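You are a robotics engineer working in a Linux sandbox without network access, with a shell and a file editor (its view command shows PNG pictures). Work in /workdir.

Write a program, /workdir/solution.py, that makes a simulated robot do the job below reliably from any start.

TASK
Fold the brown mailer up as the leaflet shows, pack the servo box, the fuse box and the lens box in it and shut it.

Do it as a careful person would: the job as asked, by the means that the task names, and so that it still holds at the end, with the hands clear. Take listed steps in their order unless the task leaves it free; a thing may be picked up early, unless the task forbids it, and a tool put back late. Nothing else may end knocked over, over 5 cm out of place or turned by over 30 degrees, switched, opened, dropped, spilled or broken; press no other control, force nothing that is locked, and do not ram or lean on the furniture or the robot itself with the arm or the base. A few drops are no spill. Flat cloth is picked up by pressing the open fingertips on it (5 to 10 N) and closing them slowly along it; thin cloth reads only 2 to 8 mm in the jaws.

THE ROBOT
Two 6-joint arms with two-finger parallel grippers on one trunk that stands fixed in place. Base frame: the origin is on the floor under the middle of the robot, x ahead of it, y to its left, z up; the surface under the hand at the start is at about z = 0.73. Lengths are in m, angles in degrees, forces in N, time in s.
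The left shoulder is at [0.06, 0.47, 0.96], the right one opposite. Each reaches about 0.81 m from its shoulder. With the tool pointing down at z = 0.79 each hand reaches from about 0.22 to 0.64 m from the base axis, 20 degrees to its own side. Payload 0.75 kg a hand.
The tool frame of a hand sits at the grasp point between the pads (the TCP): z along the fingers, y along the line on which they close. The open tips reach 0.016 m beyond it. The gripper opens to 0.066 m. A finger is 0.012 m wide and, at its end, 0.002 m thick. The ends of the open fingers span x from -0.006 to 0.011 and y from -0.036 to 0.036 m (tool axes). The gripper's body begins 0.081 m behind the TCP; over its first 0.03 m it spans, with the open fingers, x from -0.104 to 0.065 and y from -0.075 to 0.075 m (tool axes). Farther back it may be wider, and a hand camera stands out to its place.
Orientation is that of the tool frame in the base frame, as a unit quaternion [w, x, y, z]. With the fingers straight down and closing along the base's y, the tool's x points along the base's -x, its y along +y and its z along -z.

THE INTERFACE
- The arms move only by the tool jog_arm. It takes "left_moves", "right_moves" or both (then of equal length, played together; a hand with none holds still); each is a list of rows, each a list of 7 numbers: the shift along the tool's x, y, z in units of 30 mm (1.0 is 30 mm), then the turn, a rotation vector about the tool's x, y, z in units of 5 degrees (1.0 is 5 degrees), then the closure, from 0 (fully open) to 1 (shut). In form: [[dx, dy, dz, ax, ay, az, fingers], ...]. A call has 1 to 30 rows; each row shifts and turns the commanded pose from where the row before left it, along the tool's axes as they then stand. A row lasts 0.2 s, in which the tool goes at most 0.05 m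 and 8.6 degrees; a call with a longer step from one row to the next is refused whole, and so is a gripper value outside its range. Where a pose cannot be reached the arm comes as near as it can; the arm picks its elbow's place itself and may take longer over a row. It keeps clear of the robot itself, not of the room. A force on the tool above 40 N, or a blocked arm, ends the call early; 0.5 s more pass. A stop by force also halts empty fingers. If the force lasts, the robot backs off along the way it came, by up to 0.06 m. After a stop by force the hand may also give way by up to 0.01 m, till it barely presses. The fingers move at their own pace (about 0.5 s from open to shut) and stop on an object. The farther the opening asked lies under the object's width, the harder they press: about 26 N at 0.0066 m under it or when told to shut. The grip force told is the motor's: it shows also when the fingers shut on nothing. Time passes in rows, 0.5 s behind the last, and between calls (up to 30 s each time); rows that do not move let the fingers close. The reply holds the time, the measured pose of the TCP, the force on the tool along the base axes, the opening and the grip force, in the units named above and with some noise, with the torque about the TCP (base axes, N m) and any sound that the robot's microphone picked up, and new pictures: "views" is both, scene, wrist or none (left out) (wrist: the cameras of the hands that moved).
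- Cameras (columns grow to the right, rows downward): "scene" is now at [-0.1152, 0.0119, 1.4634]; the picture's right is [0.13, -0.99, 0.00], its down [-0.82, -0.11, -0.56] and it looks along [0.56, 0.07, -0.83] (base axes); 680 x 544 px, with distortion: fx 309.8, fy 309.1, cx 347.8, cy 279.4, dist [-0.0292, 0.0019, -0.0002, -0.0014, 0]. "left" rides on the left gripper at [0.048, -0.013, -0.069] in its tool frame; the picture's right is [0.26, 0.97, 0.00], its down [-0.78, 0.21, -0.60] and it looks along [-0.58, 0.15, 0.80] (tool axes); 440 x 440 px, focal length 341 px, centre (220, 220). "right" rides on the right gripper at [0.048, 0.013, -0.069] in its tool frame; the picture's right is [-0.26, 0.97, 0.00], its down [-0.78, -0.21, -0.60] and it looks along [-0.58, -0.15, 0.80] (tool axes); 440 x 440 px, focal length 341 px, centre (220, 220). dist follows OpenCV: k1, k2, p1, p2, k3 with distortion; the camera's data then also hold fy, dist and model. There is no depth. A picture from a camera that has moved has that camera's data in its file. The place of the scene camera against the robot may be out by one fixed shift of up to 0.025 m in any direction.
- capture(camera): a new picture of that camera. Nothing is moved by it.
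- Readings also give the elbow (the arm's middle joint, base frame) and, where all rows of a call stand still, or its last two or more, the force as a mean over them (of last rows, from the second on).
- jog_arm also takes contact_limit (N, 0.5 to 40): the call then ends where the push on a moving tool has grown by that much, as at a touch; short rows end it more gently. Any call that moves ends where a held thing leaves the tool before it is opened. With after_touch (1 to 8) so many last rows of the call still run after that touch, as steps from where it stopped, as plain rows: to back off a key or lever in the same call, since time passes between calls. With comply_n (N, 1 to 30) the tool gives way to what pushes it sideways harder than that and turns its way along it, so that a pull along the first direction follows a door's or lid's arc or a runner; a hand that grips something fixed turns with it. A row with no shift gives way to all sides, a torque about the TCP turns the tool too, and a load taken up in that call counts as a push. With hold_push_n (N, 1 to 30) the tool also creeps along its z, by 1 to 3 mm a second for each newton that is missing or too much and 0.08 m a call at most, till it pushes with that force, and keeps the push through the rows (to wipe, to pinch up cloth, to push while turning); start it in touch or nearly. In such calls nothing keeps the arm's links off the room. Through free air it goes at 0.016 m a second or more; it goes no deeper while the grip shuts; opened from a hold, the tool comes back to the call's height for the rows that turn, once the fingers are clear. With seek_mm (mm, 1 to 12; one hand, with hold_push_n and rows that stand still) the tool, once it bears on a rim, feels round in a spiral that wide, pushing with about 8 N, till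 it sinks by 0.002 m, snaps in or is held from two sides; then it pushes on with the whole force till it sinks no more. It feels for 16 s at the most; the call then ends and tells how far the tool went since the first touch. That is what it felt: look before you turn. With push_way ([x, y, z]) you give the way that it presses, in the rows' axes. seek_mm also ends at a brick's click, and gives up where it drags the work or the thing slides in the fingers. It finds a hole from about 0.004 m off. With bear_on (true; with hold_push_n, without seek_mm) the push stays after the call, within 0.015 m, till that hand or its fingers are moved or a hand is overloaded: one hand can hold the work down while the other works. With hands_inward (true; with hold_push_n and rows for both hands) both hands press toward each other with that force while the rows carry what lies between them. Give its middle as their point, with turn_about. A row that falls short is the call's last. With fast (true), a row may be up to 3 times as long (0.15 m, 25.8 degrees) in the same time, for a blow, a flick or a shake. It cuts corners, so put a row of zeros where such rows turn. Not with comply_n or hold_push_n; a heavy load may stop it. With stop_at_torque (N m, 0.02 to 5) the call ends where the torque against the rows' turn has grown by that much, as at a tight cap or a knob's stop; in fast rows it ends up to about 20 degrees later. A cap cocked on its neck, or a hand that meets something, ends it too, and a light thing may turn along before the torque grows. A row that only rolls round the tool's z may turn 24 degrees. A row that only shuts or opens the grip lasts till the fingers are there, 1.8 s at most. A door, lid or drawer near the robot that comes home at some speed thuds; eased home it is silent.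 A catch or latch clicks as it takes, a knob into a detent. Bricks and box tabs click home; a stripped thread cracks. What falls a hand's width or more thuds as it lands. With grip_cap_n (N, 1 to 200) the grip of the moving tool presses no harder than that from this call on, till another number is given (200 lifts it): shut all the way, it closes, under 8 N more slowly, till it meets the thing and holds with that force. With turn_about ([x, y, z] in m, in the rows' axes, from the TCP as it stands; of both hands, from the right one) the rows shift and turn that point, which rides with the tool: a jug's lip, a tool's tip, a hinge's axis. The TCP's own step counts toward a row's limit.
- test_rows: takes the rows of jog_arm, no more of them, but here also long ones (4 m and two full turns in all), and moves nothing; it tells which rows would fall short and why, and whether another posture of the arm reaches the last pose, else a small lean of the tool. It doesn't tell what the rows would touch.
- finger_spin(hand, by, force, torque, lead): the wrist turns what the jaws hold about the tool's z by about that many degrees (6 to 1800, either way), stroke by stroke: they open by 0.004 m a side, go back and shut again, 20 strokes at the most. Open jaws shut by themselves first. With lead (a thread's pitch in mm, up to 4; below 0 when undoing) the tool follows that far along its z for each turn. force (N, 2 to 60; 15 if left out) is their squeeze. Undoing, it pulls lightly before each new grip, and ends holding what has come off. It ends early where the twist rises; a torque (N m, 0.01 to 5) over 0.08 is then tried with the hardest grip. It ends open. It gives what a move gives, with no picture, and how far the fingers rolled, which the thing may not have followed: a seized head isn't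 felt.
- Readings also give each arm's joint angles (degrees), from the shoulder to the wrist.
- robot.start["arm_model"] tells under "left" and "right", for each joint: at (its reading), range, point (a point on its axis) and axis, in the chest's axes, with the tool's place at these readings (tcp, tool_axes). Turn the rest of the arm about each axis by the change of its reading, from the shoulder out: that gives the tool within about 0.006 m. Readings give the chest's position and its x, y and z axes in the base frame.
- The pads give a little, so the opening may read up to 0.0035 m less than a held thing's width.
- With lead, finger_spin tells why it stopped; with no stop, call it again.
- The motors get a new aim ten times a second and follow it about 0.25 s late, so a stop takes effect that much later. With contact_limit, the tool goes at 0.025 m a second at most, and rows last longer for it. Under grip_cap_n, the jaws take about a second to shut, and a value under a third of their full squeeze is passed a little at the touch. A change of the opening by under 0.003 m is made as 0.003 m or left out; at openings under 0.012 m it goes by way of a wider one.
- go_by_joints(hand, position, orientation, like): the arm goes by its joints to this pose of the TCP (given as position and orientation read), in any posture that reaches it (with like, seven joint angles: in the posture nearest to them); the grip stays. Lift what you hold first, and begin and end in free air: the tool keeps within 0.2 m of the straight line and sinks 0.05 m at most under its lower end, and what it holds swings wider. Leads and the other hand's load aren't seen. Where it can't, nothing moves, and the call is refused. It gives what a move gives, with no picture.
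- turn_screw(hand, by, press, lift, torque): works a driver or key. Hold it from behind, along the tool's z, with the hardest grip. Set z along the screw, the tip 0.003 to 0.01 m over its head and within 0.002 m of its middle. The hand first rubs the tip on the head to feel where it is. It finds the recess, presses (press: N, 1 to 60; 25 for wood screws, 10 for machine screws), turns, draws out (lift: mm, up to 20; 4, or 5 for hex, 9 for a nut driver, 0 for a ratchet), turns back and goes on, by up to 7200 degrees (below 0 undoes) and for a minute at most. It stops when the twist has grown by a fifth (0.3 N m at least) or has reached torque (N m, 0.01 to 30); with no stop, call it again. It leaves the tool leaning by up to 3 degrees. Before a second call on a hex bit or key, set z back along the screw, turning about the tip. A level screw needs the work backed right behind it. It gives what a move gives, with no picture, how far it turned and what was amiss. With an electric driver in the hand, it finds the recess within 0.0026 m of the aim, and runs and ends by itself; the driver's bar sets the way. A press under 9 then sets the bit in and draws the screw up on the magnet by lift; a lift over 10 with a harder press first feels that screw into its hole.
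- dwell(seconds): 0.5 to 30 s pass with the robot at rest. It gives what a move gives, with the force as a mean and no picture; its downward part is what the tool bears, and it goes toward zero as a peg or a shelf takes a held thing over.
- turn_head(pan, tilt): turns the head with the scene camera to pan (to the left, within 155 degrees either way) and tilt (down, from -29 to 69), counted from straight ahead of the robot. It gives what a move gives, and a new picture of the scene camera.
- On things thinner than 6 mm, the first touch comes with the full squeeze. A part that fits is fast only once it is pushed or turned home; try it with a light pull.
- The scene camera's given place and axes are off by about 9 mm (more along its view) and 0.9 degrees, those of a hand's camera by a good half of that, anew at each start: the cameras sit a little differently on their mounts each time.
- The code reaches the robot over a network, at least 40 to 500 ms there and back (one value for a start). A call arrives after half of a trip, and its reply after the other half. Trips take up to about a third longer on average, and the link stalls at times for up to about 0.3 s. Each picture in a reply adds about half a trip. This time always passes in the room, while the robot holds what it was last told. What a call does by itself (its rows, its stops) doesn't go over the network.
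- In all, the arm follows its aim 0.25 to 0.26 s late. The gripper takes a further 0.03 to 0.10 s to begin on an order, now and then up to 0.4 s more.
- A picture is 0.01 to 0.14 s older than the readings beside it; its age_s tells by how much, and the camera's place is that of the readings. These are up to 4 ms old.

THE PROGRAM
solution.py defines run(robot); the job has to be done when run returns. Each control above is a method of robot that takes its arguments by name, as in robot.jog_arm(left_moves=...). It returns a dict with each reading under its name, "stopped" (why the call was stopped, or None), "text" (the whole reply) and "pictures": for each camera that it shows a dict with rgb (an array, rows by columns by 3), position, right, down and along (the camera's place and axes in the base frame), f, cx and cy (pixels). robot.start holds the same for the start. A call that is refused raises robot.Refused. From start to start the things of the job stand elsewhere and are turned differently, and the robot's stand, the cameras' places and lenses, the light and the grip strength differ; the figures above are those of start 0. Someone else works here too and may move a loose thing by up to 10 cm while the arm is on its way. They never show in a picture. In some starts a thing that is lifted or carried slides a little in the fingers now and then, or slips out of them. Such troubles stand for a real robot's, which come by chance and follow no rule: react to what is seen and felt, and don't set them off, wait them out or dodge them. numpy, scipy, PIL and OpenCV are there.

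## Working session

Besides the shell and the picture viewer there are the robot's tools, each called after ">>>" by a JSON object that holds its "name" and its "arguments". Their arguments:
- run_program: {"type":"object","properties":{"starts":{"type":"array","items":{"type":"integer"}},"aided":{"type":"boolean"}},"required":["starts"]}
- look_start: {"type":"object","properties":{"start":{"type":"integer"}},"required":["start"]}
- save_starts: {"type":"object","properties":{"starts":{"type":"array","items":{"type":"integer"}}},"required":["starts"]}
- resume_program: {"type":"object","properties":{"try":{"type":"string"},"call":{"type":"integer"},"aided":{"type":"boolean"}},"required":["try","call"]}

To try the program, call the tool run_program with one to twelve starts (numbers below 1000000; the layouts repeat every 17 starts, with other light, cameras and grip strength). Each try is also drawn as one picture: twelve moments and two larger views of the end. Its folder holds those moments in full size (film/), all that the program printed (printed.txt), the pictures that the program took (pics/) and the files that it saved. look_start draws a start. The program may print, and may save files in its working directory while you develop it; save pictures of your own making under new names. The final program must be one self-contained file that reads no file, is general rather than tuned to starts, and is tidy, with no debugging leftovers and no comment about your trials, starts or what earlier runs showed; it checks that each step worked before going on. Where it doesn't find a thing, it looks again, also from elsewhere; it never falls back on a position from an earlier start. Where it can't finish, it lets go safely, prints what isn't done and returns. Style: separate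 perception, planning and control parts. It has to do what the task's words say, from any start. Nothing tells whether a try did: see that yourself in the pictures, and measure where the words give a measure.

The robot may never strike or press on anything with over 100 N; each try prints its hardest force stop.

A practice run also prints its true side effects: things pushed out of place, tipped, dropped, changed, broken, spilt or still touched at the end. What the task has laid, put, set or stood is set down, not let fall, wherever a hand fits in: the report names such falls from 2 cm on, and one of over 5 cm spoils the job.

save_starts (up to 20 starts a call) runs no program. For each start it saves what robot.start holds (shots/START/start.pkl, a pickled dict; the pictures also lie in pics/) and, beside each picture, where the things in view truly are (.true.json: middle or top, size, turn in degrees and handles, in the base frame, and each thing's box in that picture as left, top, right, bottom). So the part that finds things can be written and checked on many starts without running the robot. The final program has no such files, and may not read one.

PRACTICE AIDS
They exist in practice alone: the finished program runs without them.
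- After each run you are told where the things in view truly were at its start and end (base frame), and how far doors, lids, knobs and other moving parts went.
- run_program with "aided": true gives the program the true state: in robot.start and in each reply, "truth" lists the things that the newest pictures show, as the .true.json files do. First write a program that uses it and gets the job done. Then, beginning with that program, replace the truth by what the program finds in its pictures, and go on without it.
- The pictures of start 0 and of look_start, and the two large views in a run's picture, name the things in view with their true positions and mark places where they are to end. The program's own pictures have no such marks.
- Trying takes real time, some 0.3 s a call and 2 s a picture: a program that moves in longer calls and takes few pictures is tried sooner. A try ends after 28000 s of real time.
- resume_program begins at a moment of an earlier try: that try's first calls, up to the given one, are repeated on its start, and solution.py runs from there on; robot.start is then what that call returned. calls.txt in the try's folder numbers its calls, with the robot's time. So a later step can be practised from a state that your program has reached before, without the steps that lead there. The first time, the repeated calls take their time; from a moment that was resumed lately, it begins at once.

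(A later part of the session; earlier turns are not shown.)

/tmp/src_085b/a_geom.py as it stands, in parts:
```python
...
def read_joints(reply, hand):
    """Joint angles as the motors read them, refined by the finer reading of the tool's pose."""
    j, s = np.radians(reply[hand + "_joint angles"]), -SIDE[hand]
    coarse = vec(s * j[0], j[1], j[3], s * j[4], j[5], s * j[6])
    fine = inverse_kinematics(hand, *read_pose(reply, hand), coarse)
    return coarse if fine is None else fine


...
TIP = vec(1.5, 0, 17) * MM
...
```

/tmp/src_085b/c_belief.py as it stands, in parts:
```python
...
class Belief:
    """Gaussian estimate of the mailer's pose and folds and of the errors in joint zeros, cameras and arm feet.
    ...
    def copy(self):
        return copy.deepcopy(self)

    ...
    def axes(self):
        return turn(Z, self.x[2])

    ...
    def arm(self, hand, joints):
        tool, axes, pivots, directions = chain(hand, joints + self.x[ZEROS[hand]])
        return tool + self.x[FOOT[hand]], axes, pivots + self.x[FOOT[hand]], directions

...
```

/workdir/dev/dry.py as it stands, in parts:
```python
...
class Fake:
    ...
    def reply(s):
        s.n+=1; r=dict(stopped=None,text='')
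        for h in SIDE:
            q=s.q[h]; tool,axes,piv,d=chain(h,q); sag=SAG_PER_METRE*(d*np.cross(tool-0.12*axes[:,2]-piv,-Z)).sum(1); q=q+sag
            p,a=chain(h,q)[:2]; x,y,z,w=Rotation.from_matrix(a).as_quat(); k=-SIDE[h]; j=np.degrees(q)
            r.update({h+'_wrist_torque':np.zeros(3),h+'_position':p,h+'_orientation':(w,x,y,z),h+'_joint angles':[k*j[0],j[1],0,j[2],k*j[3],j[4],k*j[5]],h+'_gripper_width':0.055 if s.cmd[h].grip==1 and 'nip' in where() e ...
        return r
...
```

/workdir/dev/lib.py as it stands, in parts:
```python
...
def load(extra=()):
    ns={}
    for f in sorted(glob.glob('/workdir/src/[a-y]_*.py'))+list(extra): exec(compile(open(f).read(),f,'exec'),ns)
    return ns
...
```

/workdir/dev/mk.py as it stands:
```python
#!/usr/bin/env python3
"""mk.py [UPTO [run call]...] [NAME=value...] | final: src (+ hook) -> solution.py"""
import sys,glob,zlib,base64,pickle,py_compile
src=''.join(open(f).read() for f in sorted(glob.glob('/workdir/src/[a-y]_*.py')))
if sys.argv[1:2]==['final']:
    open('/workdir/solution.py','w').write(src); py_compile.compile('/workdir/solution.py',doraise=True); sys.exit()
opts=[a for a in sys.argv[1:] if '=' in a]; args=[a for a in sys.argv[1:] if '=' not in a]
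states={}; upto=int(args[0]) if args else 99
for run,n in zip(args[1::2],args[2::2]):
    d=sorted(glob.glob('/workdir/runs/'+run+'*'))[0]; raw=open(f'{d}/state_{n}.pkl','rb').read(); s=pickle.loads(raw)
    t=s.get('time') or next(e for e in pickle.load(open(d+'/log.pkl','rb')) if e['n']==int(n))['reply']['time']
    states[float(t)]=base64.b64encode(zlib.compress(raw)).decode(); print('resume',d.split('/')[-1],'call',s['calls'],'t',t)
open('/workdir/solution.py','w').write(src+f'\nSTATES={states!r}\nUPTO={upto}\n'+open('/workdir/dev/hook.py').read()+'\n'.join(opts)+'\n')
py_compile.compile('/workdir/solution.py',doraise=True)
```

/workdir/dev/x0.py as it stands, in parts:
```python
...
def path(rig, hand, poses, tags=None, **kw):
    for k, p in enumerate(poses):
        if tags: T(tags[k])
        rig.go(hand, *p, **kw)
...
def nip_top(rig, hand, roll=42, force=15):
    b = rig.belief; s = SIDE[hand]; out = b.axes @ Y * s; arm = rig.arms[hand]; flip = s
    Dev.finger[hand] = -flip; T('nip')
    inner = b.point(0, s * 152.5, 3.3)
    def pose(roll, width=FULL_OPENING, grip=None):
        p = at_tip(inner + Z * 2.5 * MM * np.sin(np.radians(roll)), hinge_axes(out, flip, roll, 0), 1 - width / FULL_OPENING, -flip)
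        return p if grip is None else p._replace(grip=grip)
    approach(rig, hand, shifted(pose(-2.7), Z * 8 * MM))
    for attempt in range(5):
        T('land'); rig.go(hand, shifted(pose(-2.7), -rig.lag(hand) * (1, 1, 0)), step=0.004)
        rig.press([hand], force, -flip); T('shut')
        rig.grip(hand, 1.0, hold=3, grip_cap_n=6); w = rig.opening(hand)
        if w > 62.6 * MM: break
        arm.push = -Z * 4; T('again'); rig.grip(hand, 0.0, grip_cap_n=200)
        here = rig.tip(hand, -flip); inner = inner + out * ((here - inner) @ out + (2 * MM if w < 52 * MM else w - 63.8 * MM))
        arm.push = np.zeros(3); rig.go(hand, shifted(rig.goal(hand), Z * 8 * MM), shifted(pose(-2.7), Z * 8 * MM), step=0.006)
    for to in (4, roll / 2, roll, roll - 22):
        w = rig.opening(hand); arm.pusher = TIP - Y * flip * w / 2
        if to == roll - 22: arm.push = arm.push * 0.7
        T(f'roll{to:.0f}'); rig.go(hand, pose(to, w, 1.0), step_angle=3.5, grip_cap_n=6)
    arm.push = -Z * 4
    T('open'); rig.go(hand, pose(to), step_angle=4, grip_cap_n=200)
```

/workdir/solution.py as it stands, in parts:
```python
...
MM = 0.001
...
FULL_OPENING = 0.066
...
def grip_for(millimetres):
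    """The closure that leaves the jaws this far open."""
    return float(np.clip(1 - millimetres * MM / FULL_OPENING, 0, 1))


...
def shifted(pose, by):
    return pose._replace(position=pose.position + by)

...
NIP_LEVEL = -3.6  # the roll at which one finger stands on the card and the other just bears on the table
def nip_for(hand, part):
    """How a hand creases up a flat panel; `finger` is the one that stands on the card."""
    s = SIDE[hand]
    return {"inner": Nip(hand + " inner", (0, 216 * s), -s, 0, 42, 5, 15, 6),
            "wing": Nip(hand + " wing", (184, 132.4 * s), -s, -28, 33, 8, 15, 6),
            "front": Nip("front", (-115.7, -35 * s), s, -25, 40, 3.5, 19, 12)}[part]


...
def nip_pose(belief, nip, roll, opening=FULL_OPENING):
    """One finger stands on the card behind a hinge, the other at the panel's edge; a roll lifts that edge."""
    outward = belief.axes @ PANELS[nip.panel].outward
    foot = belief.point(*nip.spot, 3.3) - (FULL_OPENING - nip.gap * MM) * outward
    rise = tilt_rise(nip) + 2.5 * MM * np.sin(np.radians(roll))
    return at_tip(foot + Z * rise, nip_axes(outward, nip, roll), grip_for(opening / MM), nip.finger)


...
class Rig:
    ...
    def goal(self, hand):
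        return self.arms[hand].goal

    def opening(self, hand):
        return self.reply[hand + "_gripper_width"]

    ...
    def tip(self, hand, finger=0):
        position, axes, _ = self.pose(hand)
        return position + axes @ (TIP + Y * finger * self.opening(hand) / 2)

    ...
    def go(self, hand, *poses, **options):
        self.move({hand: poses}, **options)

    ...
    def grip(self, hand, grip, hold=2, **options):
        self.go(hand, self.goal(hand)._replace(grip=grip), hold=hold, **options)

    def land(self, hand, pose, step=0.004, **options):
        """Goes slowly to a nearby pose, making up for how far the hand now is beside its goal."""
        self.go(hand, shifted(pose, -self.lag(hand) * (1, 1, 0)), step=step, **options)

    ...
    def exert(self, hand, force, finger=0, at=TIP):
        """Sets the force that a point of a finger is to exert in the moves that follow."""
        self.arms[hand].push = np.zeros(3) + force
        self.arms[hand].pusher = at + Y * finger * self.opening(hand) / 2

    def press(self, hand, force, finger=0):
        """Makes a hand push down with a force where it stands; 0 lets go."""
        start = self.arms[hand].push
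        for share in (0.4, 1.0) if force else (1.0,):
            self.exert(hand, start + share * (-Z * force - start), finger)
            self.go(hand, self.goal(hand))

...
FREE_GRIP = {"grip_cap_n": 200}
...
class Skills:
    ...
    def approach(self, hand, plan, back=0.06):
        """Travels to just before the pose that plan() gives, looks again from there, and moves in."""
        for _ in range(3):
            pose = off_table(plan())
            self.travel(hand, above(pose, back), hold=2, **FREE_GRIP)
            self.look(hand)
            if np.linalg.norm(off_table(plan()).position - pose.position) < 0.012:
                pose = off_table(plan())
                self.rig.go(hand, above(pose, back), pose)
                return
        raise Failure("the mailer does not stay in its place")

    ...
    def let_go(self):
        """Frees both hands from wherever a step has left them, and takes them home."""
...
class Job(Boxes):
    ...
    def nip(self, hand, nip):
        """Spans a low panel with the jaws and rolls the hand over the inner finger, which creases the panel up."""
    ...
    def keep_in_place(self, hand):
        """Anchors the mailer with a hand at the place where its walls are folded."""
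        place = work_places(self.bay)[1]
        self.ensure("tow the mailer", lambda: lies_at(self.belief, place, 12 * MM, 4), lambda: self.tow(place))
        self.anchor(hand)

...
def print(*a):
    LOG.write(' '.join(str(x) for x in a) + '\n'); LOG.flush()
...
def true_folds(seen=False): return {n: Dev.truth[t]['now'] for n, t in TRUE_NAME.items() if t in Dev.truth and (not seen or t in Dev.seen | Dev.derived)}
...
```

```bash
cd /workdir; cat > /tmp/x_nip.py <<'E'
def trial(self, name, level=None, pre=6, squeeze=12, push=19, dip=True, rate=7.3, tilt=-25, gap=3.5, top=20, add=0.0):
    hand = self.lead; rig = self.rig; nip = nip_for(hand, 'front')._replace(push=push, squeeze=squeeze, tilt=tilt, gap=gap)
    def pose(roll, opening=FULL_OPENING): return nip_pose(self.belief, nip, roll, opening)
    def pinching(rolls): return [pose(roll, rig.opening(hand))._replace(grip=1.0) for roll in rolls]
    def measured():
        d = rig.tip(hand, nip.finger) - rig.tip(hand, -nip.finger); return -np.degrees(np.arcsin(d[2] / np.linalg.norm(d)))
    self.approach(hand, lambda: shifted(pose(NIP_LEVEL), 8 * MM * Z), back=0.02)
    rig.land(hand, pose(NIP_LEVEL)); rig.press(hand, nip.push, nip.finger); m0 = measured()
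    rig.go(hand, pose(NIP_LEVEL, FULL_OPENING - (nip.gap + 3) * MM), hold=1)
    lv = NIP_LEVEL if level is None else m0 + level
    if level is None: rig.grip(hand, 1.0, hold=3, grip_cap_n=pre)
    else: rig.go(hand, *pinching([lv]), hold=5, grip_cap_n=pre)
    w1, f1, m1 = rig.opening(hand), rig.reply[hand + '_finger_force'], measured()
    rolls = ([lv - 1.5] if dip else []) + list(np.linspace(lv, top, 1 + int(round((top - lv) / rate))))[0 if dip else 1:]
    rig.go(hand, *pinching(rolls), step_angle=8.5, hold=0, grip_cap_n=nip.squeeze)
    f = true_folds()['front']; m = measured()
    print(f"TRIAL {name}: level {m0:.1f}->{m1:.1f} w {1000*w1:.1f}/{f1:.0f} -> w {1000*rig.opening(hand):.1f}/{rig.reply[hand+'_finger_force']:.0f} roll {m:.1f} front {f:.1f} slip {(m-m0-f)*1.03:.1f}")
    if rig.opening(hand) > 0.05: rig.go(hand, *pinching([10, 0]), grip_cap_n=6)
    rig.exert(hand, 0); rig.go(hand, shifted(rig.goal(hand), 6 * MM * Z)._replace(grip=grip_for(rig.opening(hand) / MM + 8)), shifted(pose(NIP_LEVEL), 0.02 * Z), **FREE_GRIP)
def experiment(self):
    self.keep_in_place(self.helper)
    V = dict(now={}, lev12=dict(level=0, pre=12, dip=False), lev8=dict(level=0, pre=8, squeeze=8, dip=False), lev16=dict(level=0, pre=16, squeeze=16, push=25, dip=False),
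             low12=dict(level=-0.7, pre=12, dip=False), slow12=dict(level=0, pre=12, dip=False, rate=2.5), tilt12=dict(level=0, pre=12, dip=False, tilt=-14), now_slow=dict(rate=2.5))
    for k in range(2):
        for n, v in V.items():
            try: trial(self, n, **v)
            except Failure as e: print('TRIAL', n, e); self.let_go(); self.keep_in_place(self.helper)
Job.raise_front = experiment
E
python3 dev/mk.py 5 086_start3 274; cat /tmp/x_nip.py >> solution.py
```

```text
resume 086_start3 call 274 t 552.5
```

>>> {"name": "resume_program", "arguments": {"try": "086_start3", "call": 274, "aided": true}}

```text
start 3: the program ran to its end; ended at 804 s after 187 calls; force stops 0; side effects: mailer right roll is still touched; picture: runs/087_start3/film.png
truly, at the start (base frame, m): brown mailer middle [0.277, 0.036, 0.731], turned -106.0 degrees; servo box middle [0.373, -0.202, 0.739], turned -158.0 degrees; brown mailer inside top [0.281, 0.035, 0.733], turned -106.0 degrees; fuse box middle [0.292, 0.298, 0.739], turned -170.0 degrees; lens box middle [0.476, 0.29, 0.739], turned 120.0 degrees; brown mailer left inner wall middle [0.329, 0.217, 0.731], turned to 0.0 degrees (shut 90.0, open 0.0); brown mailer left wall top middle [0.32, 0.186, 0.731], turned to 0.0 degrees (shut 90.0, open 0.0); brown mailer left outer wall middle [0.311, 0.155, 0.731], turned to -0.0 degrees (shut 90.0, open 0.0); brown mailer left back ear middle [0.39, 0.124, 0.731], turned to 0.0 degrees (shut 90.0, open 0.0); measuring glass middle [0.355, 0.43, 0.763], turned -70.0 degrees; brown mailer left front ear middle [0.227, 0.17, 0.731], turned to -0.0 degrees (shut 90.0, open 0.0); brown mailer right outer wall middle [0.243, -0.082, 0.731],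 turned to -0.0 degrees (shut 90.0, open 0.0); brown mailer right back ear middle [0.327, -0.097, 0.731], turned to 0.0 degrees (shut 90.0, open 0.0); brown mailer left lid wing middle [0.47, 0.089, 0.731], turned to 0.0 degrees (shut 90.0, open 0.0); glass cradle middle [0.46, 0.435, 0.742], turned -90.0 degrees; brown mailer back wall middle [0.36, 0.013, 0.731], turned to -0.0 degrees (shut 90.0, open 0.0)
truly, at the end (base frame, m): brown mailer middle [0.382, 0.004, 0.732], turned -89.0 degrees; servo box middle [0.3, -0.245, 0.739], turned -179.0 degrees; fuse box middle [0.375, 0.31, 0.739], turned -169.0 degrees; lens box middle [0.476, 0.29, 0.739], turned 120.0 degrees; brown mailer right wall top middle [0.385, -0.152, 0.731], turned to -0.3 degrees (shut 90.0, open 0.0); brown mailer right inner wall middle [0.385, -0.183, 0.741], turned to 18.7 degrees (shut 90.0, open 0.0); brown mailer front wall middle [0.305, 0.002, 0.753], turned to 46.1 degrees (shut 90.0, open 0.0); brown mailer right outer wall middle [0.384, -0.119, 0.731], turned to -0.1 degrees (shut 90.0, open 0.0); brown mailer right back ear middle [0.448, -0.11, 0.759], turned to -0.9 degrees (shut 90.0, open 0.0); brown mailer right front ear middle [0.308, -0.112, 0.752], turned to 0.8 degrees (shut 90.0, open 0.0); brown mailer right lid wing middle [0.47, -0.099, 0.843], turned to 0.5 degrees (shut 90.0, open 0.0); brown mailer left front ear middle [0.304, 0.117, 0.752], turned to -0.0 degrees (shut 90.0, open 0.0); brown mailer back wall middle [0.446, 0.005, 0.76], turned to 74.8 degrees (shut 90.0, open 0.0); brown mailer left outer wall middle [0.38, 0.127, 0.732], turned to 0.3 degrees (shut 90.0, open 0.0); brown mailer lid middle [0.468, 0.005, 0.842], turned to 0.7 degrees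 (shut 90.0, open 0.0); brown mailer left wall top middle [0.38, 0.159, 0.732], turned to 0.2 degrees (shut 90.0, open 0.0)
truly, parts that move: brown mailer left inner wall turns from 90 (shut) to 0 (open) degrees: 0 at the start, 0 to 44.2 on the way, 18.2 at the end; brown mailer left wall top turns from 90 (shut) to 0 (open) degrees: 0 at the start, -0.6 to 1 on the way, 0.2 at the end; brown mailer left outer wall turns from 90 (shut) to 0 (open) degrees: -0 at the start, -0.3 to 0.3 on the way, 0.3 at the end; brown mailer left back ear turns from 90 (shut) to 0 (open) degrees: 0 at the start, -1.3 to 0.3 on the way, -1.2 at the end; brown mailer left front ear turns from 90 (shut) to 0 (open) degrees: -0 at the start, -0 to 0.1 on the way, -0 at the end; brown mailer right outer wall turns from 90 (shut) to 0 (open) degrees: -0 at the start, -6.8 to 2.6 on the way, -0.1 at the end; brown mailer right back ear turns from 90 (shut) to 0 (open) degrees: 0 at the start, -4.3 to 2.2 on the way, -0.9 at the end; brown mailer left lid wing turns from 90 (shut) to 0 (open) degrees: 0 at the start, -21.5 to 40.8 on the way, 2.1 at the end
DONE
```

```bash
cd /workdir; grep TRIAL runs/087_start3/log.txt; dev/L 087 274 312 150 | grep -v near | tail -32
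```

```text
TRIAL now: level -2.2->-2.1 w 59.7/7 -> w 55.8/12 roll 20.1 front 21.4 slip 1.0
TRIAL lev12: level -2.1->-0.8 w 60.2/10 -> w 55.8/9 roll 20.3 front 25.0 slip -2.7
TRIAL lev8: level -2.1->-1.1 w 59.5/6 -> w 57.8/7 roll 20.2 front 29.2 slip -7.1
TRIAL lev16: level -2.0->0.1 w 56.3/15 -> w 54.6/14 roll 20.2 front 32.6 slip -10.8
TRIAL low12: level -2.1->-1.3 w 60.2/10 -> w 57.8/7 roll 19.6 front 35.4 slip -14.2
TRIAL slow12: level -2.2->-0.9 w 57.1/10 -> w 54.6/10 roll 20.1 front 37.3 slip -15.5
TRIAL tilt12: level -2.5->-1.7 w 55.0/10 -> w 53.4/10 roll 19.9 front 39.5 slip -17.7
TRIAL now_slow: level -2.4->-2.3 w 56.3/8 -> w 52.5/10 roll 19.9 front 40.5 slip -18.8
TRIAL now: level -2.3->-2.3 w 55.8/7 -> w 51.2/10 roll 20.1 front 43.9 slip -22.2
TRIAL lev12: level -2.2->-0.9 w 53.1/10 -> w 50.6/6 roll 19.9 front 46.0 slip -24.7
TRIAL lev8: level -2.1->-0.8 w 54.4/7 -> w 52.5/6 roll 19.9 front 48.0 slip -26.7
TRIAL lev16: level -2.1->-0.9 w 35.0/10 -> w 17.3/3 roll 19.6 front 89.3 slip -69.7
TRIAL low12: level -2.1->-2.1 w 39.8/4 -> w 19.0/4 roll 19.5 front 87.6 slip -67.9
TRIAL slow12: level -2.1->-1.2 w 40.8/5 -> w 15.8/7 roll 19.5 front 90.5 slip -70.9
TRIAL tilt12: level -2.5->-2.3 w 39.7/2 -> w 26.2/3 roll 19.3 front 79.2 slip -59.1
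TRIAL now_slow: level -2.2->-2.2 w 57.0/4 -> w 29.9/4 roll 19.1 front 75.3 slip -55.5
#281 trial/press l:-86,-35,4 e-1,1,0 F6,-10,16 w65.0/0 | M381,3,1 b=75 ri=19
#282 trial l:-86,-33,3 e-3,2,-0 F0,-2,18 w60.6/2 | M381,3,1 b=75 ri=19
#283 trial/grip l:-86,-33,3 e-3,2,-1 F-1,-2,20 w59.7/7 | M381,3,1 b=75 ri=19
#284 trial l:-85,-32,14 e-3,3,-2 F-4,3,19 w55.8/12 | M381,3,1 f=21 b=75 ri=19
TRIAL now: level -2.2->-2.1 w 59.7/7 -> w 55.8/12 roll 20.1 front 21.4 slip 1.0
#285 trial l:-81,-29,5 e0,6,-1 F7,-9,10 w38.9/2 | M381,3,1 b=75 ri=19
#286 trial l:-88,-36,23 e-1,-1,-1 F5,-8,-4 w65.9/0 | M381,3,1 f=4 b=75 ri=19
#287 trial/approach/travel l:-85,-25,49 e2,2,-1 F4,-8,-5 w65.9/0 | M381,3,1 f=4 b=75 ri=19
#289 LOOK trial/approach left 0.8s dP0.2,-2.4,-0.2 
#290 trial/approach l:-87,-35,11 e-1,0,-1 F-4,6,2 w65.9/0 | M381,3,1 f=4 b=75 ri=19
#291 trial/land l:-87,-36,5 e-1,-1,1 F-5,9,11 w65.9/0 | M381,3,1 f=4 b=75 ri=19
#292 trial/press l:-87,-35,4 e-1,0,0 F3,-5,12 w65.8/0 | M381,3,1 f=4 b=75 ri=19
#293 trial/press l:-86,-34,3 e-1,1,-0 F3,-8,17 w65.4/0 | M381,3,1 f=4 b=75 ri=19
#294 trial l:-85,-33,3 e-2,2,-0 F0,-5,18 w61.0/4 | M381,3,1 f=4 b=75 ri=19
#295 trial l:-85,-33,4 e-2,2,-1 F-1,1,18 w60.2/10 | M381,3,1 f=6 b=75 ri=19
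#296 trial l:-84,-32,14 e-3,3,-3 F-2,3,22 w55.8/9 | M381,3,1 f=25 b=75 ri=19
TRIAL lev12: level -2.1->-0.8 w 60.2/10 -> w 55.8/9 roll 20.3 front 25.0 slip -2.7
#297 trial l:-88,-32,5 e-7,3,-0 F5,-10,9 w55.4/5 | M381,3,1 f=6 b=75 ri=19
#298 trial l:-86,-35,23 e0,-0,-0 F4,-6,-5 w65.9/0 | M381,3,1 f=6 b=75 ri=19
#299 trial/approach/travel l:-85,-26,49 e2,0,-0 F5,-8,-5 w65.9/0 | M381,3,1 f=6 b=75 ri=19
#301 LOOK trial/approach left 0.8s dP0.6,-3.1,-0.2 f=3~0(6)! 
#302 trial/approach l:-86,-34,12 e1,1,0 F-3,6,3 w65.9/0 | M381,3,1 f=6 b=75 ri=19
#303 trial/land l:-86,-36,5 e1,-0,1 F-3,5,4 w65.9/0 | M381,3,1 f=6 b=75 ri=19
#304 trial/press l:-86,-35,4 e0,1,1 F5,-8,8 w65.4/0 | M381,3,1 f=6 b=75 ri=19
#305 trial/press l:-87,-34,4 e0,2,0 F4,-5,16 w65.4/0 | M381,3,1 f=6 b=75 ri=19
#306 trial l:-86,-32,3 e-3,2,-0 F-1,-2,19 w60.5/3 | M381,3,1 f=6 b=75 ri=19
#307 trial l:-86,-32,4 e-2,3,-1 F-2,0,19 w59.5/6 | M381,3,1 f=7 b=75 ri=19
#308 trial l:-83,-32,14 e-2,3,-2 F-4,6,21 w57.8/7 | M381,3,1 f=29 b=75 ri=19
TRIAL lev8: level -2.1->-1.1 w 59.5/6 -> w 57.8/7 roll 20.2 front 29.2 slip -7.1
#309 trial l:-87,-32,5 e-5,3,-1 F5,-10,9 w57.1/4 | M381,3,1 f=10 b=75 ri=19
#310 trial l:-87,-36,25 e-1,-1,1 F5,-8,-4 w65.1/0 | M381,3,1 f=10 b=75 ri=19
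#311 trial/approach/travel l:-86,-26,51 e1,1,1 F4,-7,-3 w65.1/0 | M381,3,1 f=10 b=75 ri=19
```

```bash
cd /workdir; python3 - <<'E'
s=open('/tmp/x_nip.py').read()
s=s.replace("top=20","top=11").replace("rig.go(hand, *pinching([10, 0]), grip_cap_n=6)","rig.go(hand, *pinching([5, -2]))")
a=s.index("    V = dict"); b=s.index("    for k in range")
s=s[:a]+"    V = dict(now={}, lev12=dict(level=0, pre=12, dip=False), low12=dict(level=-1, pre=12, dip=False), low9=dict(level=-1, pre=9, dip=False), now_slow=dict(rate=2.5))\n"+s[b:].replace("range(2)","range(3)")
open('/tmp/x_nip.py','w').write(s)
E
python3 dev/mk.py 5 086_start3 274; cat /tmp/x_nip.py >> solution.py
```

```text
resume 086_start3 call 274 t 552.5
```

>>> {"name": "resume_program", "arguments": {"try": "086_start3", "call": 274, "aided": true}}

```text
start 3: the program ran to its end; ended at 783 s after 175 calls; force stops 0; side effects: mailer right roll is still touched; picture: runs/088_start3/film.png
truly, at the start (base frame, m): brown mailer middle [0.277, 0.036, 0.731], turned -106.0 degrees; servo box middle [0.373, -0.202, 0.739], turned -158.0 degrees; brown mailer inside top [0.281, 0.035, 0.733], turned -106.0 degrees; fuse box middle [0.292, 0.298, 0.739], turned -170.0 degrees; lens box middle [0.476, 0.29, 0.739], turned 120.0 degrees; brown mailer left inner wall middle [0.329, 0.217, 0.731], turned to 0.0 degrees (shut 90.0, open 0.0); brown mailer left wall top middle [0.32, 0.186, 0.731], turned to 0.0 degrees (shut 90.0, open 0.0); brown mailer left outer wall middle [0.311, 0.155, 0.731], turned to -0.0 degrees (shut 90.0, open 0.0); brown mailer left back ear middle [0.39, 0.124, 0.731], turned to 0.0 degrees (shut 90.0, open 0.0); measuring glass middle [0.355, 0.43, 0.763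], turned -70.0 degrees; brown mailer left front ear middle [0.227, 0.17, 0.731], turned to -0.0 degrees (shut 90.0, open 0.0); brown mailer right outer wall middle [0.243, -0.082, 0.731], turned to -0.0 degrees (shut 90.0, open 0.0); brown mailer right back ear middle [0.327, -0.097, 0.731], turned to 0.0 degrees (shut 90.0, open 0.0); brown mailer left lid wing middle [0.47, 0.089, 0.731], turned to 0.0 degrees (shut 90.0, open 0.0); glass cradle middle [0.46, 0.435, 0.742], turned -90.0 degrees; brown mailer back wall middle [0.36, 0.013, 0.731], turned to -0.0 degrees (shut 90.0, open 0.0)
truly, at the end (base frame, m): brown mailer middle [0.384, 0.004, 0.732], turned -90.0 degrees; servo box middle [0.3, -0.245, 0.739], turned -179.0 degrees; fuse box middle [0.375, 0.31, 0.739], turned -169.0 degrees; lens box middle [0.476, 0.29, 0.739], turned 120.0 degrees; brown mailer right wall top middle [0.385, -0.152, 0.731], turned to -0.4 degrees (shut 90.0, open 0.0); brown mailer right inner wall middle [0.385, -0.183, 0.741], turned to 18.7 degrees (shut 90.0, open 0.0); brown mailer right outer wall middle [0.385, -0.119, 0.731], turned to -0.1 degrees (shut 90.0, open 0.0); brown mailer front wall middle [0.298, 0.003, 0.732], turned to 0.1 degrees (shut 90.0, open 0.0); brown mailer right back ear middle [0.449, -0.111, 0.759], turned to -0.9 degrees (shut 90.0, open 0.0); brown mailer right front ear middle [0.3, -0.112, 0.732], turned to 0.8 degrees (shut 90.0, open 0.0); brown mailer right lid wing middle [0.47, -0.099, 0.843], turned to 0.5 degrees (shut 90.0, open 0.0); brown mailer left front ear middle [0.298, 0.118, 0.732], turned to 0.3 degrees (shut 90.0, open 0.0); brown mailer back wall middle [0.448, 0.004, 0.76], turned to 74.8 degrees (shut 90.0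, open 0.0); brown mailer left outer wall middle [0.383, 0.127, 0.732], turned to 0.2 degrees (shut 90.0, open 0.0); brown mailer lid middle [0.469, 0.004, 0.842], turned to 0.7 degrees (shut 90.0, open 0.0); brown mailer left wall top middle [0.382, 0.16, 0.732], turned to 0.2 degrees (shut 90.0, open 0.0)
truly, parts that move: brown mailer left inner wall turns from 90 (shut) to 0 (open) degrees: 0 at the start, 0 to 18.2 on the way, 18.2 at the end; brown mailer left wall top turns from 90 (shut) to 0 (open) degrees: 0 at the start, 0 to 0.3 on the way, 0.2 at the end; brown mailer left outer wall turns from 90 (shut) to 0 (open) degrees: -0 at the start, -0 to 0.3 on the way, 0.2 at the end; brown mailer left back ear turns from 90 (shut) to 0 (open) degrees: 0 at the start, -1.2 to 0 on the way, -0.9 at the end; brown mailer left front ear turns from 90 (shut) to 0 (open) degrees: -0 at the start, -0 to 0.3 on the way, 0.3 at the end; brown mailer right outer wall turns from 90 (shut) to 0 (open) degrees: -0 at the start, -0.2 to -0 on the way, -0.1 at the end; brown mailer right back ear turns from 90 (shut) to 0 (open) degrees: 0 at the start, -1.2 to 0 on the way, -0.9 at the end; brown mailer left lid wing turns from 90 (shut) to 0 (open) degrees: 0 at the start, 0 to 0 on the way, 0 at the end
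DONE
```

```bash
cd /workdir; grep TRIAL runs/088_start3/log.txt
```

```text
TRIAL now: level -2.1->-2.1 w 57.9/7 -> w 51.8/3 roll 11.3 front 0.0 slip 13.9
TRIAL lev12: level -2.2->-0.7 w 60.2/10 -> w 49.9/0 roll 11.4 front 0.0 slip 14.0
TRIAL low12: level -2.2->-1.7 w 61.0/10 -> w 50.6/0 roll 11.4 front 0.0 slip 13.9
TRIAL low9: level -2.2->-1.9 w 59.8/9 -> w 59.0/8 roll 11.4 front 13.2 slip 0.3
TRIAL now_slow: level -2.2->-2.2 w 58.9/4 -> w 42.9/0 roll 11.7 front 0.0 slip 14.3
TRIAL now: level -2.0->-2.0 w 55.2/7 -> w 41.9/0 roll 12.1 front 0.0 slip 14.5
TRIAL lev12: level -2.3->-0.8 w 60.3/10 -> w 59.7/10 roll 11.7 front 13.3 slip 0.7
TRIAL low12: level -2.2->-1.7 w 60.2/10 -> w 59.0/10 roll 11.7 front 13.4 slip 0.5
TRIAL low9: level -2.1->-1.9 w 60.3/9 -> w 59.4/10 roll 11.5 front 13.2 slip 0.5
TRIAL now_slow: level -2.2->-2.0 w 60.5/4 -> w 37.3/0 roll 11.4 front 0.0 slip 14.0
TRIAL now: level -2.1->-2.2 w 57.9/6 -> w 52.5/0 roll 11.8 front 0.0 slip 14.4
TRIAL lev12: level -2.3->-0.7 w 60.2/10 -> w 59.5/10 roll 11.7 front 13.9 slip 0.1
TRIAL low12: level -2.2->-1.8 w 58.6/10 -> w 57.9/10 roll 11.5 front 13.5 slip 0.3
TRIAL low9: level -2.2->-1.9 w 60.3/8 -> w 59.8/10 roll 11.5 front 13.7 slip 0.0
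TRIAL now_slow: level -2.2->-2.0 w 58.4/7 -> w 37.1/1 roll 11.4 front 0.0 slip 14.0
```

```bash
cd /workdir; export OMP_NUM_THREADS=1; cat > /tmp/ft.py <<'E'
import sys; sys.path.insert(0,'/workdir/dev')
from fitlib import *
d=sorted(glob.glob(f'/workdir/runs/{sys.argv[1]}*'))[0]; L=pickle.load(open(d+'/log.pkl','rb'))
for e in L:
    if int(sys.argv[2])<=e['n']<=int(sys.argv[3]) and e['name']=='jog_arm' and 'approach' not in e['tag']:
        h='left' if 'left' in e['arms'] else 'right'
        b=Belief(); b.x=e['x'].copy(); p,ax=b.arm(h,read_joints(e['reply'],h))[:2]; w=e['reply'][h+'_gripper_width']
        t=[1000*b.axes.T@(p+ax@(TIP+Y*f*w/2)-b.origin) for f in (1,-1)]
        if t[0][2]<15: print(e['n'],e['tag'][-6:],np.round(t[0],1),np.round(t[1],1),'tq',np.round(e['reply'][h+'_wrist_torque'],2)[1],'F',e['reply'][h+'_contact_force'],e['reply'][h+'_finger_force'],'f',e['truth']['front wall']['now'],e['truth']['front wall']['pivot'][0], 'bx',round(b.x[0]*1000,1))
E
python3 /tmp/ft.py 088 277 360 | cut -c1-170
```

```text
279 l/land [-53.1 -38.    8. ] [-118.7  -38.     3.7] tq 0.08 F [-1.5, 2.8, 2.6] 0.1 f 0.0 0.324 bx 381.0
280 /press [-53.9 -35.7   5.7] [-119.1  -37.3    2.5] tq 0.03 F [2.6, -6.3, 8.6] 0.1 f 0.0 0.324 bx 381.0
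281 /press [-54.2 -33.7   4.8] [-119.2  -36.2    2.4] tq -0.2 F [4.6, -7.6, 15.2] 0.1 f 0.0 0.324 bx 381.0
282 trial [-56.4 -32.5   4.5] [-116.1  -33.6    2.3] tq -0.54 F [-1.7, 0.0, 19.2] 1.8 f 0.2 0.324 bx 381.0
283 l/grip [-57.9 -32.4   4.3] [-115.8  -33.4    2.1] tq -0.42 F [-0.2, -0.7, 20.8] 7.0 f 0.1 0.324 bx 381.0
284 trial [-59.5 -32.    4.2] [-110.3  -32.2   14.4] tq -0.78 F [2.6, 0.0, 15.5] 2.8 f 0.0 0.324 bx 381.0
285 trial [-64.  -28.1   5. ] [-98.2 -29.    4.9] tq 0.1 F [3.9, -5.7, 13.4] 4.2 f 0.0 0.324 bx 381.0
291 l/land [-52.7 -35.7   6.7] [-118.5  -35.8    2.5] tq 0.13 F [-3.9, 9.3, 6.2] 0.0 f -0.0 0.324 bx 381.0
292 /press [-52.9 -34.1   5.4] [-118.2  -35.8    2.3] tq 0.05 F [0.6, -0.8, 10.2] 0.1 f -0.0 0.324 bx 381.0
293 /press [-53.2 -33.5   4.8] [-118.5  -35.6    2.3] tq -0.21 F [4.0, -8.2, 16.8] 0.1 f 0.0 0.324 bx 381.0
294 trial [-55.4 -32.3   4.6] [-116.   -33.3    2.3] tq -0.55 F [-0.1, -1.7, 17.3] 3.9 f 0.0 0.324 bx 381.0
295 trial [-55.6 -32.1   4.4] [-115.8  -32.9    3.6] tq -0.81 F [-1.4, 0.4, 18.3] 9.5 f 1.3 0.324 bx 381.0
296 trial [-56.4 -31.4   4.4] [-105.3  -31.7   14.3] tq -0.56 F [-0.9, -1.5, 15.0] 0.0 f 0.0 0.324 bx 381.0
302 l/land [-51.  -34.7   6.7] [-116.8  -34.9    2.6] tq 0.1 F [-4.4, 6.9, 5.4] 0.1 f 0.0 0.324 bx 381.0
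303 /press [-51.3 -32.8   5.5] [-117.   -34.5    2.4] tq 0.13 F [-0.8, 1.3, 12.0] 0.0 f 0.0 0.324 bx 381.0
304 /press [-51.5 -31.9   4.9] [-116.8  -34.4    2.4] tq -0.07 F [5.2, -12.4, 15.8] 0.1 f 0.0 0.324 bx 381.0
305 trial [-55.1 -31.7   4.1] [-116.1  -32.9    1.9] tq -0.5 F [-3.1, 1.9, 20.1] 5.7 f 0.0 0.324 bx 381.0
306 trial [-55.1 -31.7   4.1] [-116.1  -32.7    2.2] tq -0.84 F [-3.6, 2.5, 20.9] 9.9 f 0.3 0.324 bx 381.0
307 trial [-54.7 -31.    4.3] [-104.3  -31.5   14.2] tq -0.57 F [-1.4, 0.7, 17.8] 0.0 f 0.0 0.324 bx 381.0
308 trial [-62.2 -28.7   4.8] [-93.9 -29.6   4.6] tq 0.0 F [5.7, -6.1, 11.8] 1.5 f 0.0 0.324 bx 381.0
314 l/land [-51.8 -35.4   6.8] [-117.6  -35.7    2.8] tq 0.05 F [-3.6, 7.0, 3.5] 0.1 f -0.0 0.324 bx 380.9
315 /press [-52.5 -34.    5.5] [-117.9  -35.7    2.5] tq 0.04 F [4.4, -5.0, 7.8] 0.1 f -0.0 0.324 bx 380.9
316 /press [-52.7 -33.    4.7] [-117.9  -35.6    2.2] tq -0.2 F [5.7, -7.6, 17.0] 0.0 f 0.0 0.324 bx 380.9
317 trial [-55.8 -31.6   4.4] [-115.9  -32.8    2.2] tq -0.67 F [-2.6, 1.7, 19.4] 3.6 f 0.0 0.324 bx 380.9
318 trial [-55.8 -31.6   4.5] [-115.5  -32.8    2.5] tq -0.79 F [-2.4, 2.7, 19.6] 8.9 f 0.3 0.324 bx 380.9
319 trial [-55.8 -31.4   4.2] [-113.6  -31.7   15.8] tq -0.85 F [-3.7, 3.8, 19.0] 8.5 f 13.2 0.324 bx 380.9
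320 trial [-63.  -30.1   4.8] [-115.3  -31.2    4.7] tq -0.15 F [3.4, -5.7, 12.9] 3.1 f -0.0 0.324 bx 380.9
326 l/land [-51.6 -36.9   6.7] [-117.4  -36.9    2.5] tq 0.12 F [-4.5, 7.7, 5.5] 0.1 f 0.1 0.324 bx 381.0
327 /press [-51.4 -35.4   5.4] [-117.1  -37.3    2.5] tq 0.23 F [1.0, -1.1, 12.0] 0.0 f 0.1 0.324 bx 381.0
328 /press [-51.4 -34.6   4.9] [-116.9  -37.2    2.4] tq -0.13 F [3.5, -8.0, 17.9] 0.0 f 0.1 0.324 bx 381.0
329 trial [-55.5 -33.7   4.5] [-116.   -35.     2.2] tq -0.36 F [3.2, -8.1, 16.4] 2.7 f 0.1 0.324 bx 381.0
330 l/grip [-56.9 -33.3   4.5] [-115.8  -34.3    2.2] tq -0.15 F [4.6, -9.7, 15.2] 3.7 f 0.1 0.324 bx 381.0
331 trial [-62.2 -31.6   4.4] [-104.2  -32.1   13.1] tq -0.27 F [-0.5, -2.3, 15.9] 0.1 f 0.0 0.324 bx 381.0
337 l/land [-52.7 -37.9   7. ] [-118.5  -37.7    2.7] tq 0.07 F [-4.9, 8.0, 5.0] 0.7 f 0.0 0.324 bx 381.0
338 /press [-53.  -35.3   5.3] [-118.5  -36.9    2.3] tq 0.02 F [0.7, -3.0, 8.4] 0.0 f 0.0 0.324 bx 381.0
339 /press [-53.4 -33.8   4.6] [-119.1  -35.9    2.3] tq -0.51 F [3.7, -8.4, 15.1] 0.0 f 0.0 0.324 bx 381.0
340 trial [-56.  -31.6   4.4] [-116.2  -32.7    2.2] tq -0.19 F [6.0, -12.8, 11.0] 1.3 f 0.0 0.324 bx 381.0
341 l/grip [-60.5 -29.8   4.4] [-115.7  -30.5    2.4] tq -0.48 F [2.2, -5.3, 14.9] 7.4 f 0.1 0.324 bx 381.0
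342 trial [-61.4 -29.4   4.3] [-102.4  -29.8   13.1] tq -0.49 F [-4.1, 5.4, 20.7] 0.1 f 0.0 0.324 bx 381.0
348 l/land [-53.1 -35.6   6.9] [-118.8  -35.8    2.6] tq 0.13 F [-4.1, 9.1, 7.0] 0.0 f 0.2 0.325 bx 381.3
349 /press [-53.  -34.3   5.7] [-118.5  -35.8    2.5] tq 0.24 F [0.3, 0.8, 13.0] 0.1 f 0.2 0.325 bx 381.3
350 /press [-53.2 -33.3   4.9] [-118.4  -35.7    2.3] tq -0.13 F [3.9, -6.1, 18.7] 0.0 f 0.2 0.325 bx 381.3
351 trial [-55.2 -32.9   4.3] [-115.7  -33.8    2.1] tq -0.77 F [-3.3, 3.7, 22.7] 4.0 f 0.2 0.325 bx 381.3
352 trial [-55.1 -32.6   4.3] [-115.3  -33.6    3.5] tq -0.69 F [-1.9, 1.2, 21.8] 10.0 f 1.5 0.325 bx 381.3
353 trial [-54.7 -32.3   4.2] [-113.2  -32.5   16.3] tq -0.86 F [-4.4, 4.7, 21.1] 10.0 f 13.3 0.325 bx 381.3
354 trial [-68.1 -28.3   5. ] [-109.9  -29.1    4.7] tq -0.16 F [1.5, -0.7, 13.0] 3.5 f 0.0 0.325 bx 381.3
360 l/land [-53.4 -37.3   6.9] [-119.2  -37.     2.6] tq 0.17 F [-5.2, 8.7, 6.1] 0.0 f -0.0 0.325 bx 381.4
```

```bash
cd /workdir; python3 - <<'E'
s=open('/tmp/x_nip.py').read()
s=s.replace("top=11","top=13").replace("rig.go(hand, *pinching([5, -2]))","rig.go(hand, *pinching([5, -2]), grip_cap_n=3)")
a=s.index("    V = dict"); b=s.index("    for k in range")
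s=s[:a]+"""    B = dict(level=-0.7, dip=False)
    V = dict(s6=dict(B, pre=6, squeeze=6), s9=dict(B, pre=9, squeeze=9), s9slow=dict(B, pre=9, squeeze=9, rate=3), s9tilt=dict(B, pre=9, squeeze=9, tilt=-13), s12tilt=dict(B, pre=12, squeeze=12, tilt=-13))
"""+s[b:].replace("range(3)","range(5)")
open('/tmp/x_nip.py','w').write(s)
E
python3 dev/mk.py 5 086_start3 274; cat /tmp/x_nip.py >> solution.py
```

```text
resume 086_start3 call 274 t 552.5
```

>>> {"name": "resume_program", "arguments": {"try": "086_start3", "call": 274, "aided": true}}

```text
start 3: the program ran to its end; ended at 891 s after 295 calls; force stops 0; side effects: mailer right roll is still touched; picture: runs/089_start3/film.png
truly, at the start (base frame, m): brown mailer middle [0.277, 0.036, 0.731], turned -106.0 degrees; servo box middle [0.373, -0.202, 0.739], turned -158.0 degrees; brown mailer inside top [0.281, 0.035, 0.733], turned -106.0 degrees; fuse box middle [0.292, 0.298, 0.739], turned -170.0 degrees; lens box middle [0.476, 0.29, 0.739], turned 120.0 degrees; brown mailer left inner wall middle [0.329, 0.217, 0.731], turned to 0.0 degrees (shut 90.0, open 0.0); brown mailer left wall top middle [0.32, 0.186, 0.731], turned to 0.0 degrees (shut 90.0, open 0.0); brown mailer left outer wall middle [0.311, 0.155, 0.731], turned to -0.0 degrees (shut 90.0, open 0.0); brown mailer left back ear middle [0.39, 0.124, 0.731], turned to 0.0 degrees (shut 90.0, open 0.0); measuring glass middle [0.355, 0.43, 0.763], turned -70.0 degrees; brown mailer left front ear middle [0.227, 0.17, 0.731], turned to -0.0 degrees (shut 90.0, open 0.0); brown mailer right outer wall middle [0.243, -0.082, 0.731], turned to -0.0 degrees (shut 90.0, open 0.0); brown mailer right back ear middle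 [0.327, -0.097, 0.731], turned to 0.0 degrees (shut 90.0, open 0.0); brown mailer left lid wing middle [0.47, 0.089, 0.731], turned to 0.0 degrees (shut 90.0, open 0.0); glass cradle middle [0.46, 0.435, 0.742], turned -90.0 degrees; brown mailer back wall middle [0.36, 0.013, 0.731], turned to -0.0 degrees (shut 90.0, open 0.0)
truly, at the end (base frame, m): brown mailer middle [0.382, 0.004, 0.732], turned -89.0 degrees; servo box middle [0.3, -0.245, 0.739], turned -179.0 degrees; fuse box middle [0.375, 0.31, 0.739], turned -169.0 degrees; lens box middle [0.476, 0.29, 0.739], turned 120.0 degrees; brown mailer right wall top middle [0.385, -0.152, 0.731], turned to -0.4 degrees (shut 90.0, open 0.0); brown mailer right inner wall middle [0.385, -0.183, 0.74], turned to 18.7 degrees (shut 90.0, open 0.0); brown mailer right outer wall middle [0.384, -0.119, 0.731], turned to -0.1 degrees (shut 90.0, open 0.0); brown mailer front wall middle [0.296, 0.002, 0.735], turned to 6.9 degrees (shut 90.0, open 0.0); brown mailer right back ear middle [0.448, -0.11, 0.759], turned to -0.8 degrees (shut 90.0, open 0.0); brown mailer right front ear middle [0.3, -0.113, 0.735], turned to 0.7 degrees (shut 90.0, open 0.0); brown mailer right lid wing middle [0.47, -0.098, 0.842], turned to 0.5 degrees (shut 90.0, open 0.0); brown mailer left front ear middle [0.295, 0.117, 0.735], turned to 0.1 degrees (shut 90.0, open 0.0); brown mailer back wall middle [0.446, 0.005, 0.76], turned to 74.6 degrees (shut 90.0, open 0.0); brown mailer left outer wall middle [0.379, 0.127, 0.732], turned to 0.5 degrees (shut 90.0, open 0.0); brown mailer lid middle [0.468, 0.005, 0.842], turned to 0.6 degrees (shut 90.0, open 0.0); brown mailer left wall top middle [0.379, 0.159, 0.732], turned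 to 0.1 degrees (shut 90.0, open 0.0)
truly, parts that move: brown mailer left inner wall turns from 90 (shut) to 0 (open) degrees: 0 at the start, 0 to 18.2 on the way, 18.2 at the end; brown mailer left wall top turns from 90 (shut) to 0 (open) degrees: 0 at the start, 0 to 0.3 on the way, 0.1 at the end; brown mailer left outer wall turns from 90 (shut) to 0 (open) degrees: -0 at the start, -0 to 0.6 on the way, 0.5 at the end; brown mailer left back ear turns from 90 (shut) to 0 (open) degrees: 0 at the start, -1.2 to 0 on the way, -0.8 at the end; brown mailer left front ear turns from 90 (shut) to 0 (open) degrees: -0 at the start, -0 to 0.2 on the way, 0.1 at the end; brown mailer right outer wall turns from 90 (shut) to 0 (open) degrees: -0 at the start, -0.1 to -0 on the way, -0.1 at the end; brown mailer right back ear turns from 90 (shut) to 0 (open) degrees: 0 at the start, -1.2 to 0 on the way, -0.8 at the end; brown mailer left lid wing turns from 90 (shut) to 0 (open) degrees: 0 at the start, 0 to 0 on the way, 0 at the end
DONE
```

```bash
cd /workdir; grep TRIAL runs/089_start3/log.txt | sort -s -k2,2; grep near runs/089_start3/log.txt | sort | uniq -c | sort -rn | head -5
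```

```text
TRIAL s12tilt: level -2.7->-2.4 w 56.5/10 -> w 55.8/10 roll 13.3 front 15.2 slip 0.8
TRIAL s12tilt: level -2.5->-2.0 w 57.0/9 -> w 56.8/10 roll 13.3 front 15.9 slip -0.0
TRIAL s12tilt: level -2.6->-2.1 w 57.0/10 -> w 56.8/10 roll 13.2 front 17.8 slip -2.1
TRIAL s12tilt: level -2.7->-2.2 w 57.3/10 -> w 56.6/10 roll 13.4 front 19.9 slip -3.9
TRIAL s12tilt: level -2.8->-2.4 w 56.2/10 -> w 56.0/10 roll 13.1 front 21.5 slip -5.8
TRIAL s6: level -2.2->-1.5 w 60.2/7 -> w 48.2/0 roll 13.4 front 0.0 slip 16.1
TRIAL s6: level -2.1->-1.6 w 57.9/5 -> w 48.2/0 roll 13.6 front 0.0 slip 16.2
TRIAL s6: level -2.2->-1.8 w 60.5/4 -> w 43.5/0 roll 13.0 front 1.6 slip 14.1
TRIAL s6: level -2.2->-1.4 w 58.4/6 -> w 57.9/5 roll 13.1 front 18.5 slip -3.3
TRIAL s6: level -2.2->-1.9 w 60.5/4 -> w 57.3/11 roll 13.5 front 20.9 slip -5.4
TRIAL s9: level -2.2->-1.9 w 59.8/8 -> w 54.6/0 roll 13.4 front 0.0 slip 16.0
TRIAL s9: level -2.1->-1.4 w 59.8/7 -> w 59.5/8 roll 13.1 front 14.4 slip 0.8
TRIAL s9: level -2.3->-1.9 w 60.6/9 -> w 60.2/8 roll 13.2 front 17.4 slip -2.0
TRIAL s9: level -2.2->-2.0 w 60.3/9 -> w 59.5/6 roll 13.0 front 19.4 slip -4.3
TRIAL s9: level -2.3->-1.8 w 58.4/8 -> w 57.9/7 roll 13.2 front 21.9 slip -6.6
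TRIAL s9slow: level -2.2->-1.5 w 60.2/9 -> w 45.0/0 roll 13.5 front 0.0 slip 16.1
TRIAL s9slow: level -2.1->-1.5 w 59.8/8 -> w 44.2/0 roll 13.3 front 0.3 slip 15.6
TRIAL s9slow: level -2.3->-1.9 w 59.5/6 -> w 58.9/9 roll 13.4 front 17.8 slip -2.2
TRIAL s9slow: level -2.2->-1.7 w 60.5/9 -> w 59.8/7 roll 12.8 front 18.8 slip -3.9
TRIAL s9slow: level -2.1->-1.5 w 58.7/6 -> w 58.1/8 roll 13.2 front 21.3 slip -6.2
TRIAL s9tilt: level -2.4->-2.0 w 57.8/7 -> w 57.3/6 roll 13.0 front 14.7 slip 0.7
TRIAL s9tilt: level -2.4->-1.9 w 57.6/8 -> w 57.3/6 roll 12.9 front 15.2 slip 0.1
TRIAL s9tilt: level -2.6->-2.1 w 57.9/7 -> w 57.1/8 roll 13.4 front 17.5 slip -1.6
TRIAL s9tilt: level -2.8->-2.3 w 57.3/6 -> w 56.5/8 roll 13.1 front 19.1 slip -3.3
TRIAL s9tilt: level -2.5->-2.2 w 60.3/9 -> w 59.5/5 roll 12.7 front 21.2 slip -6.2
```

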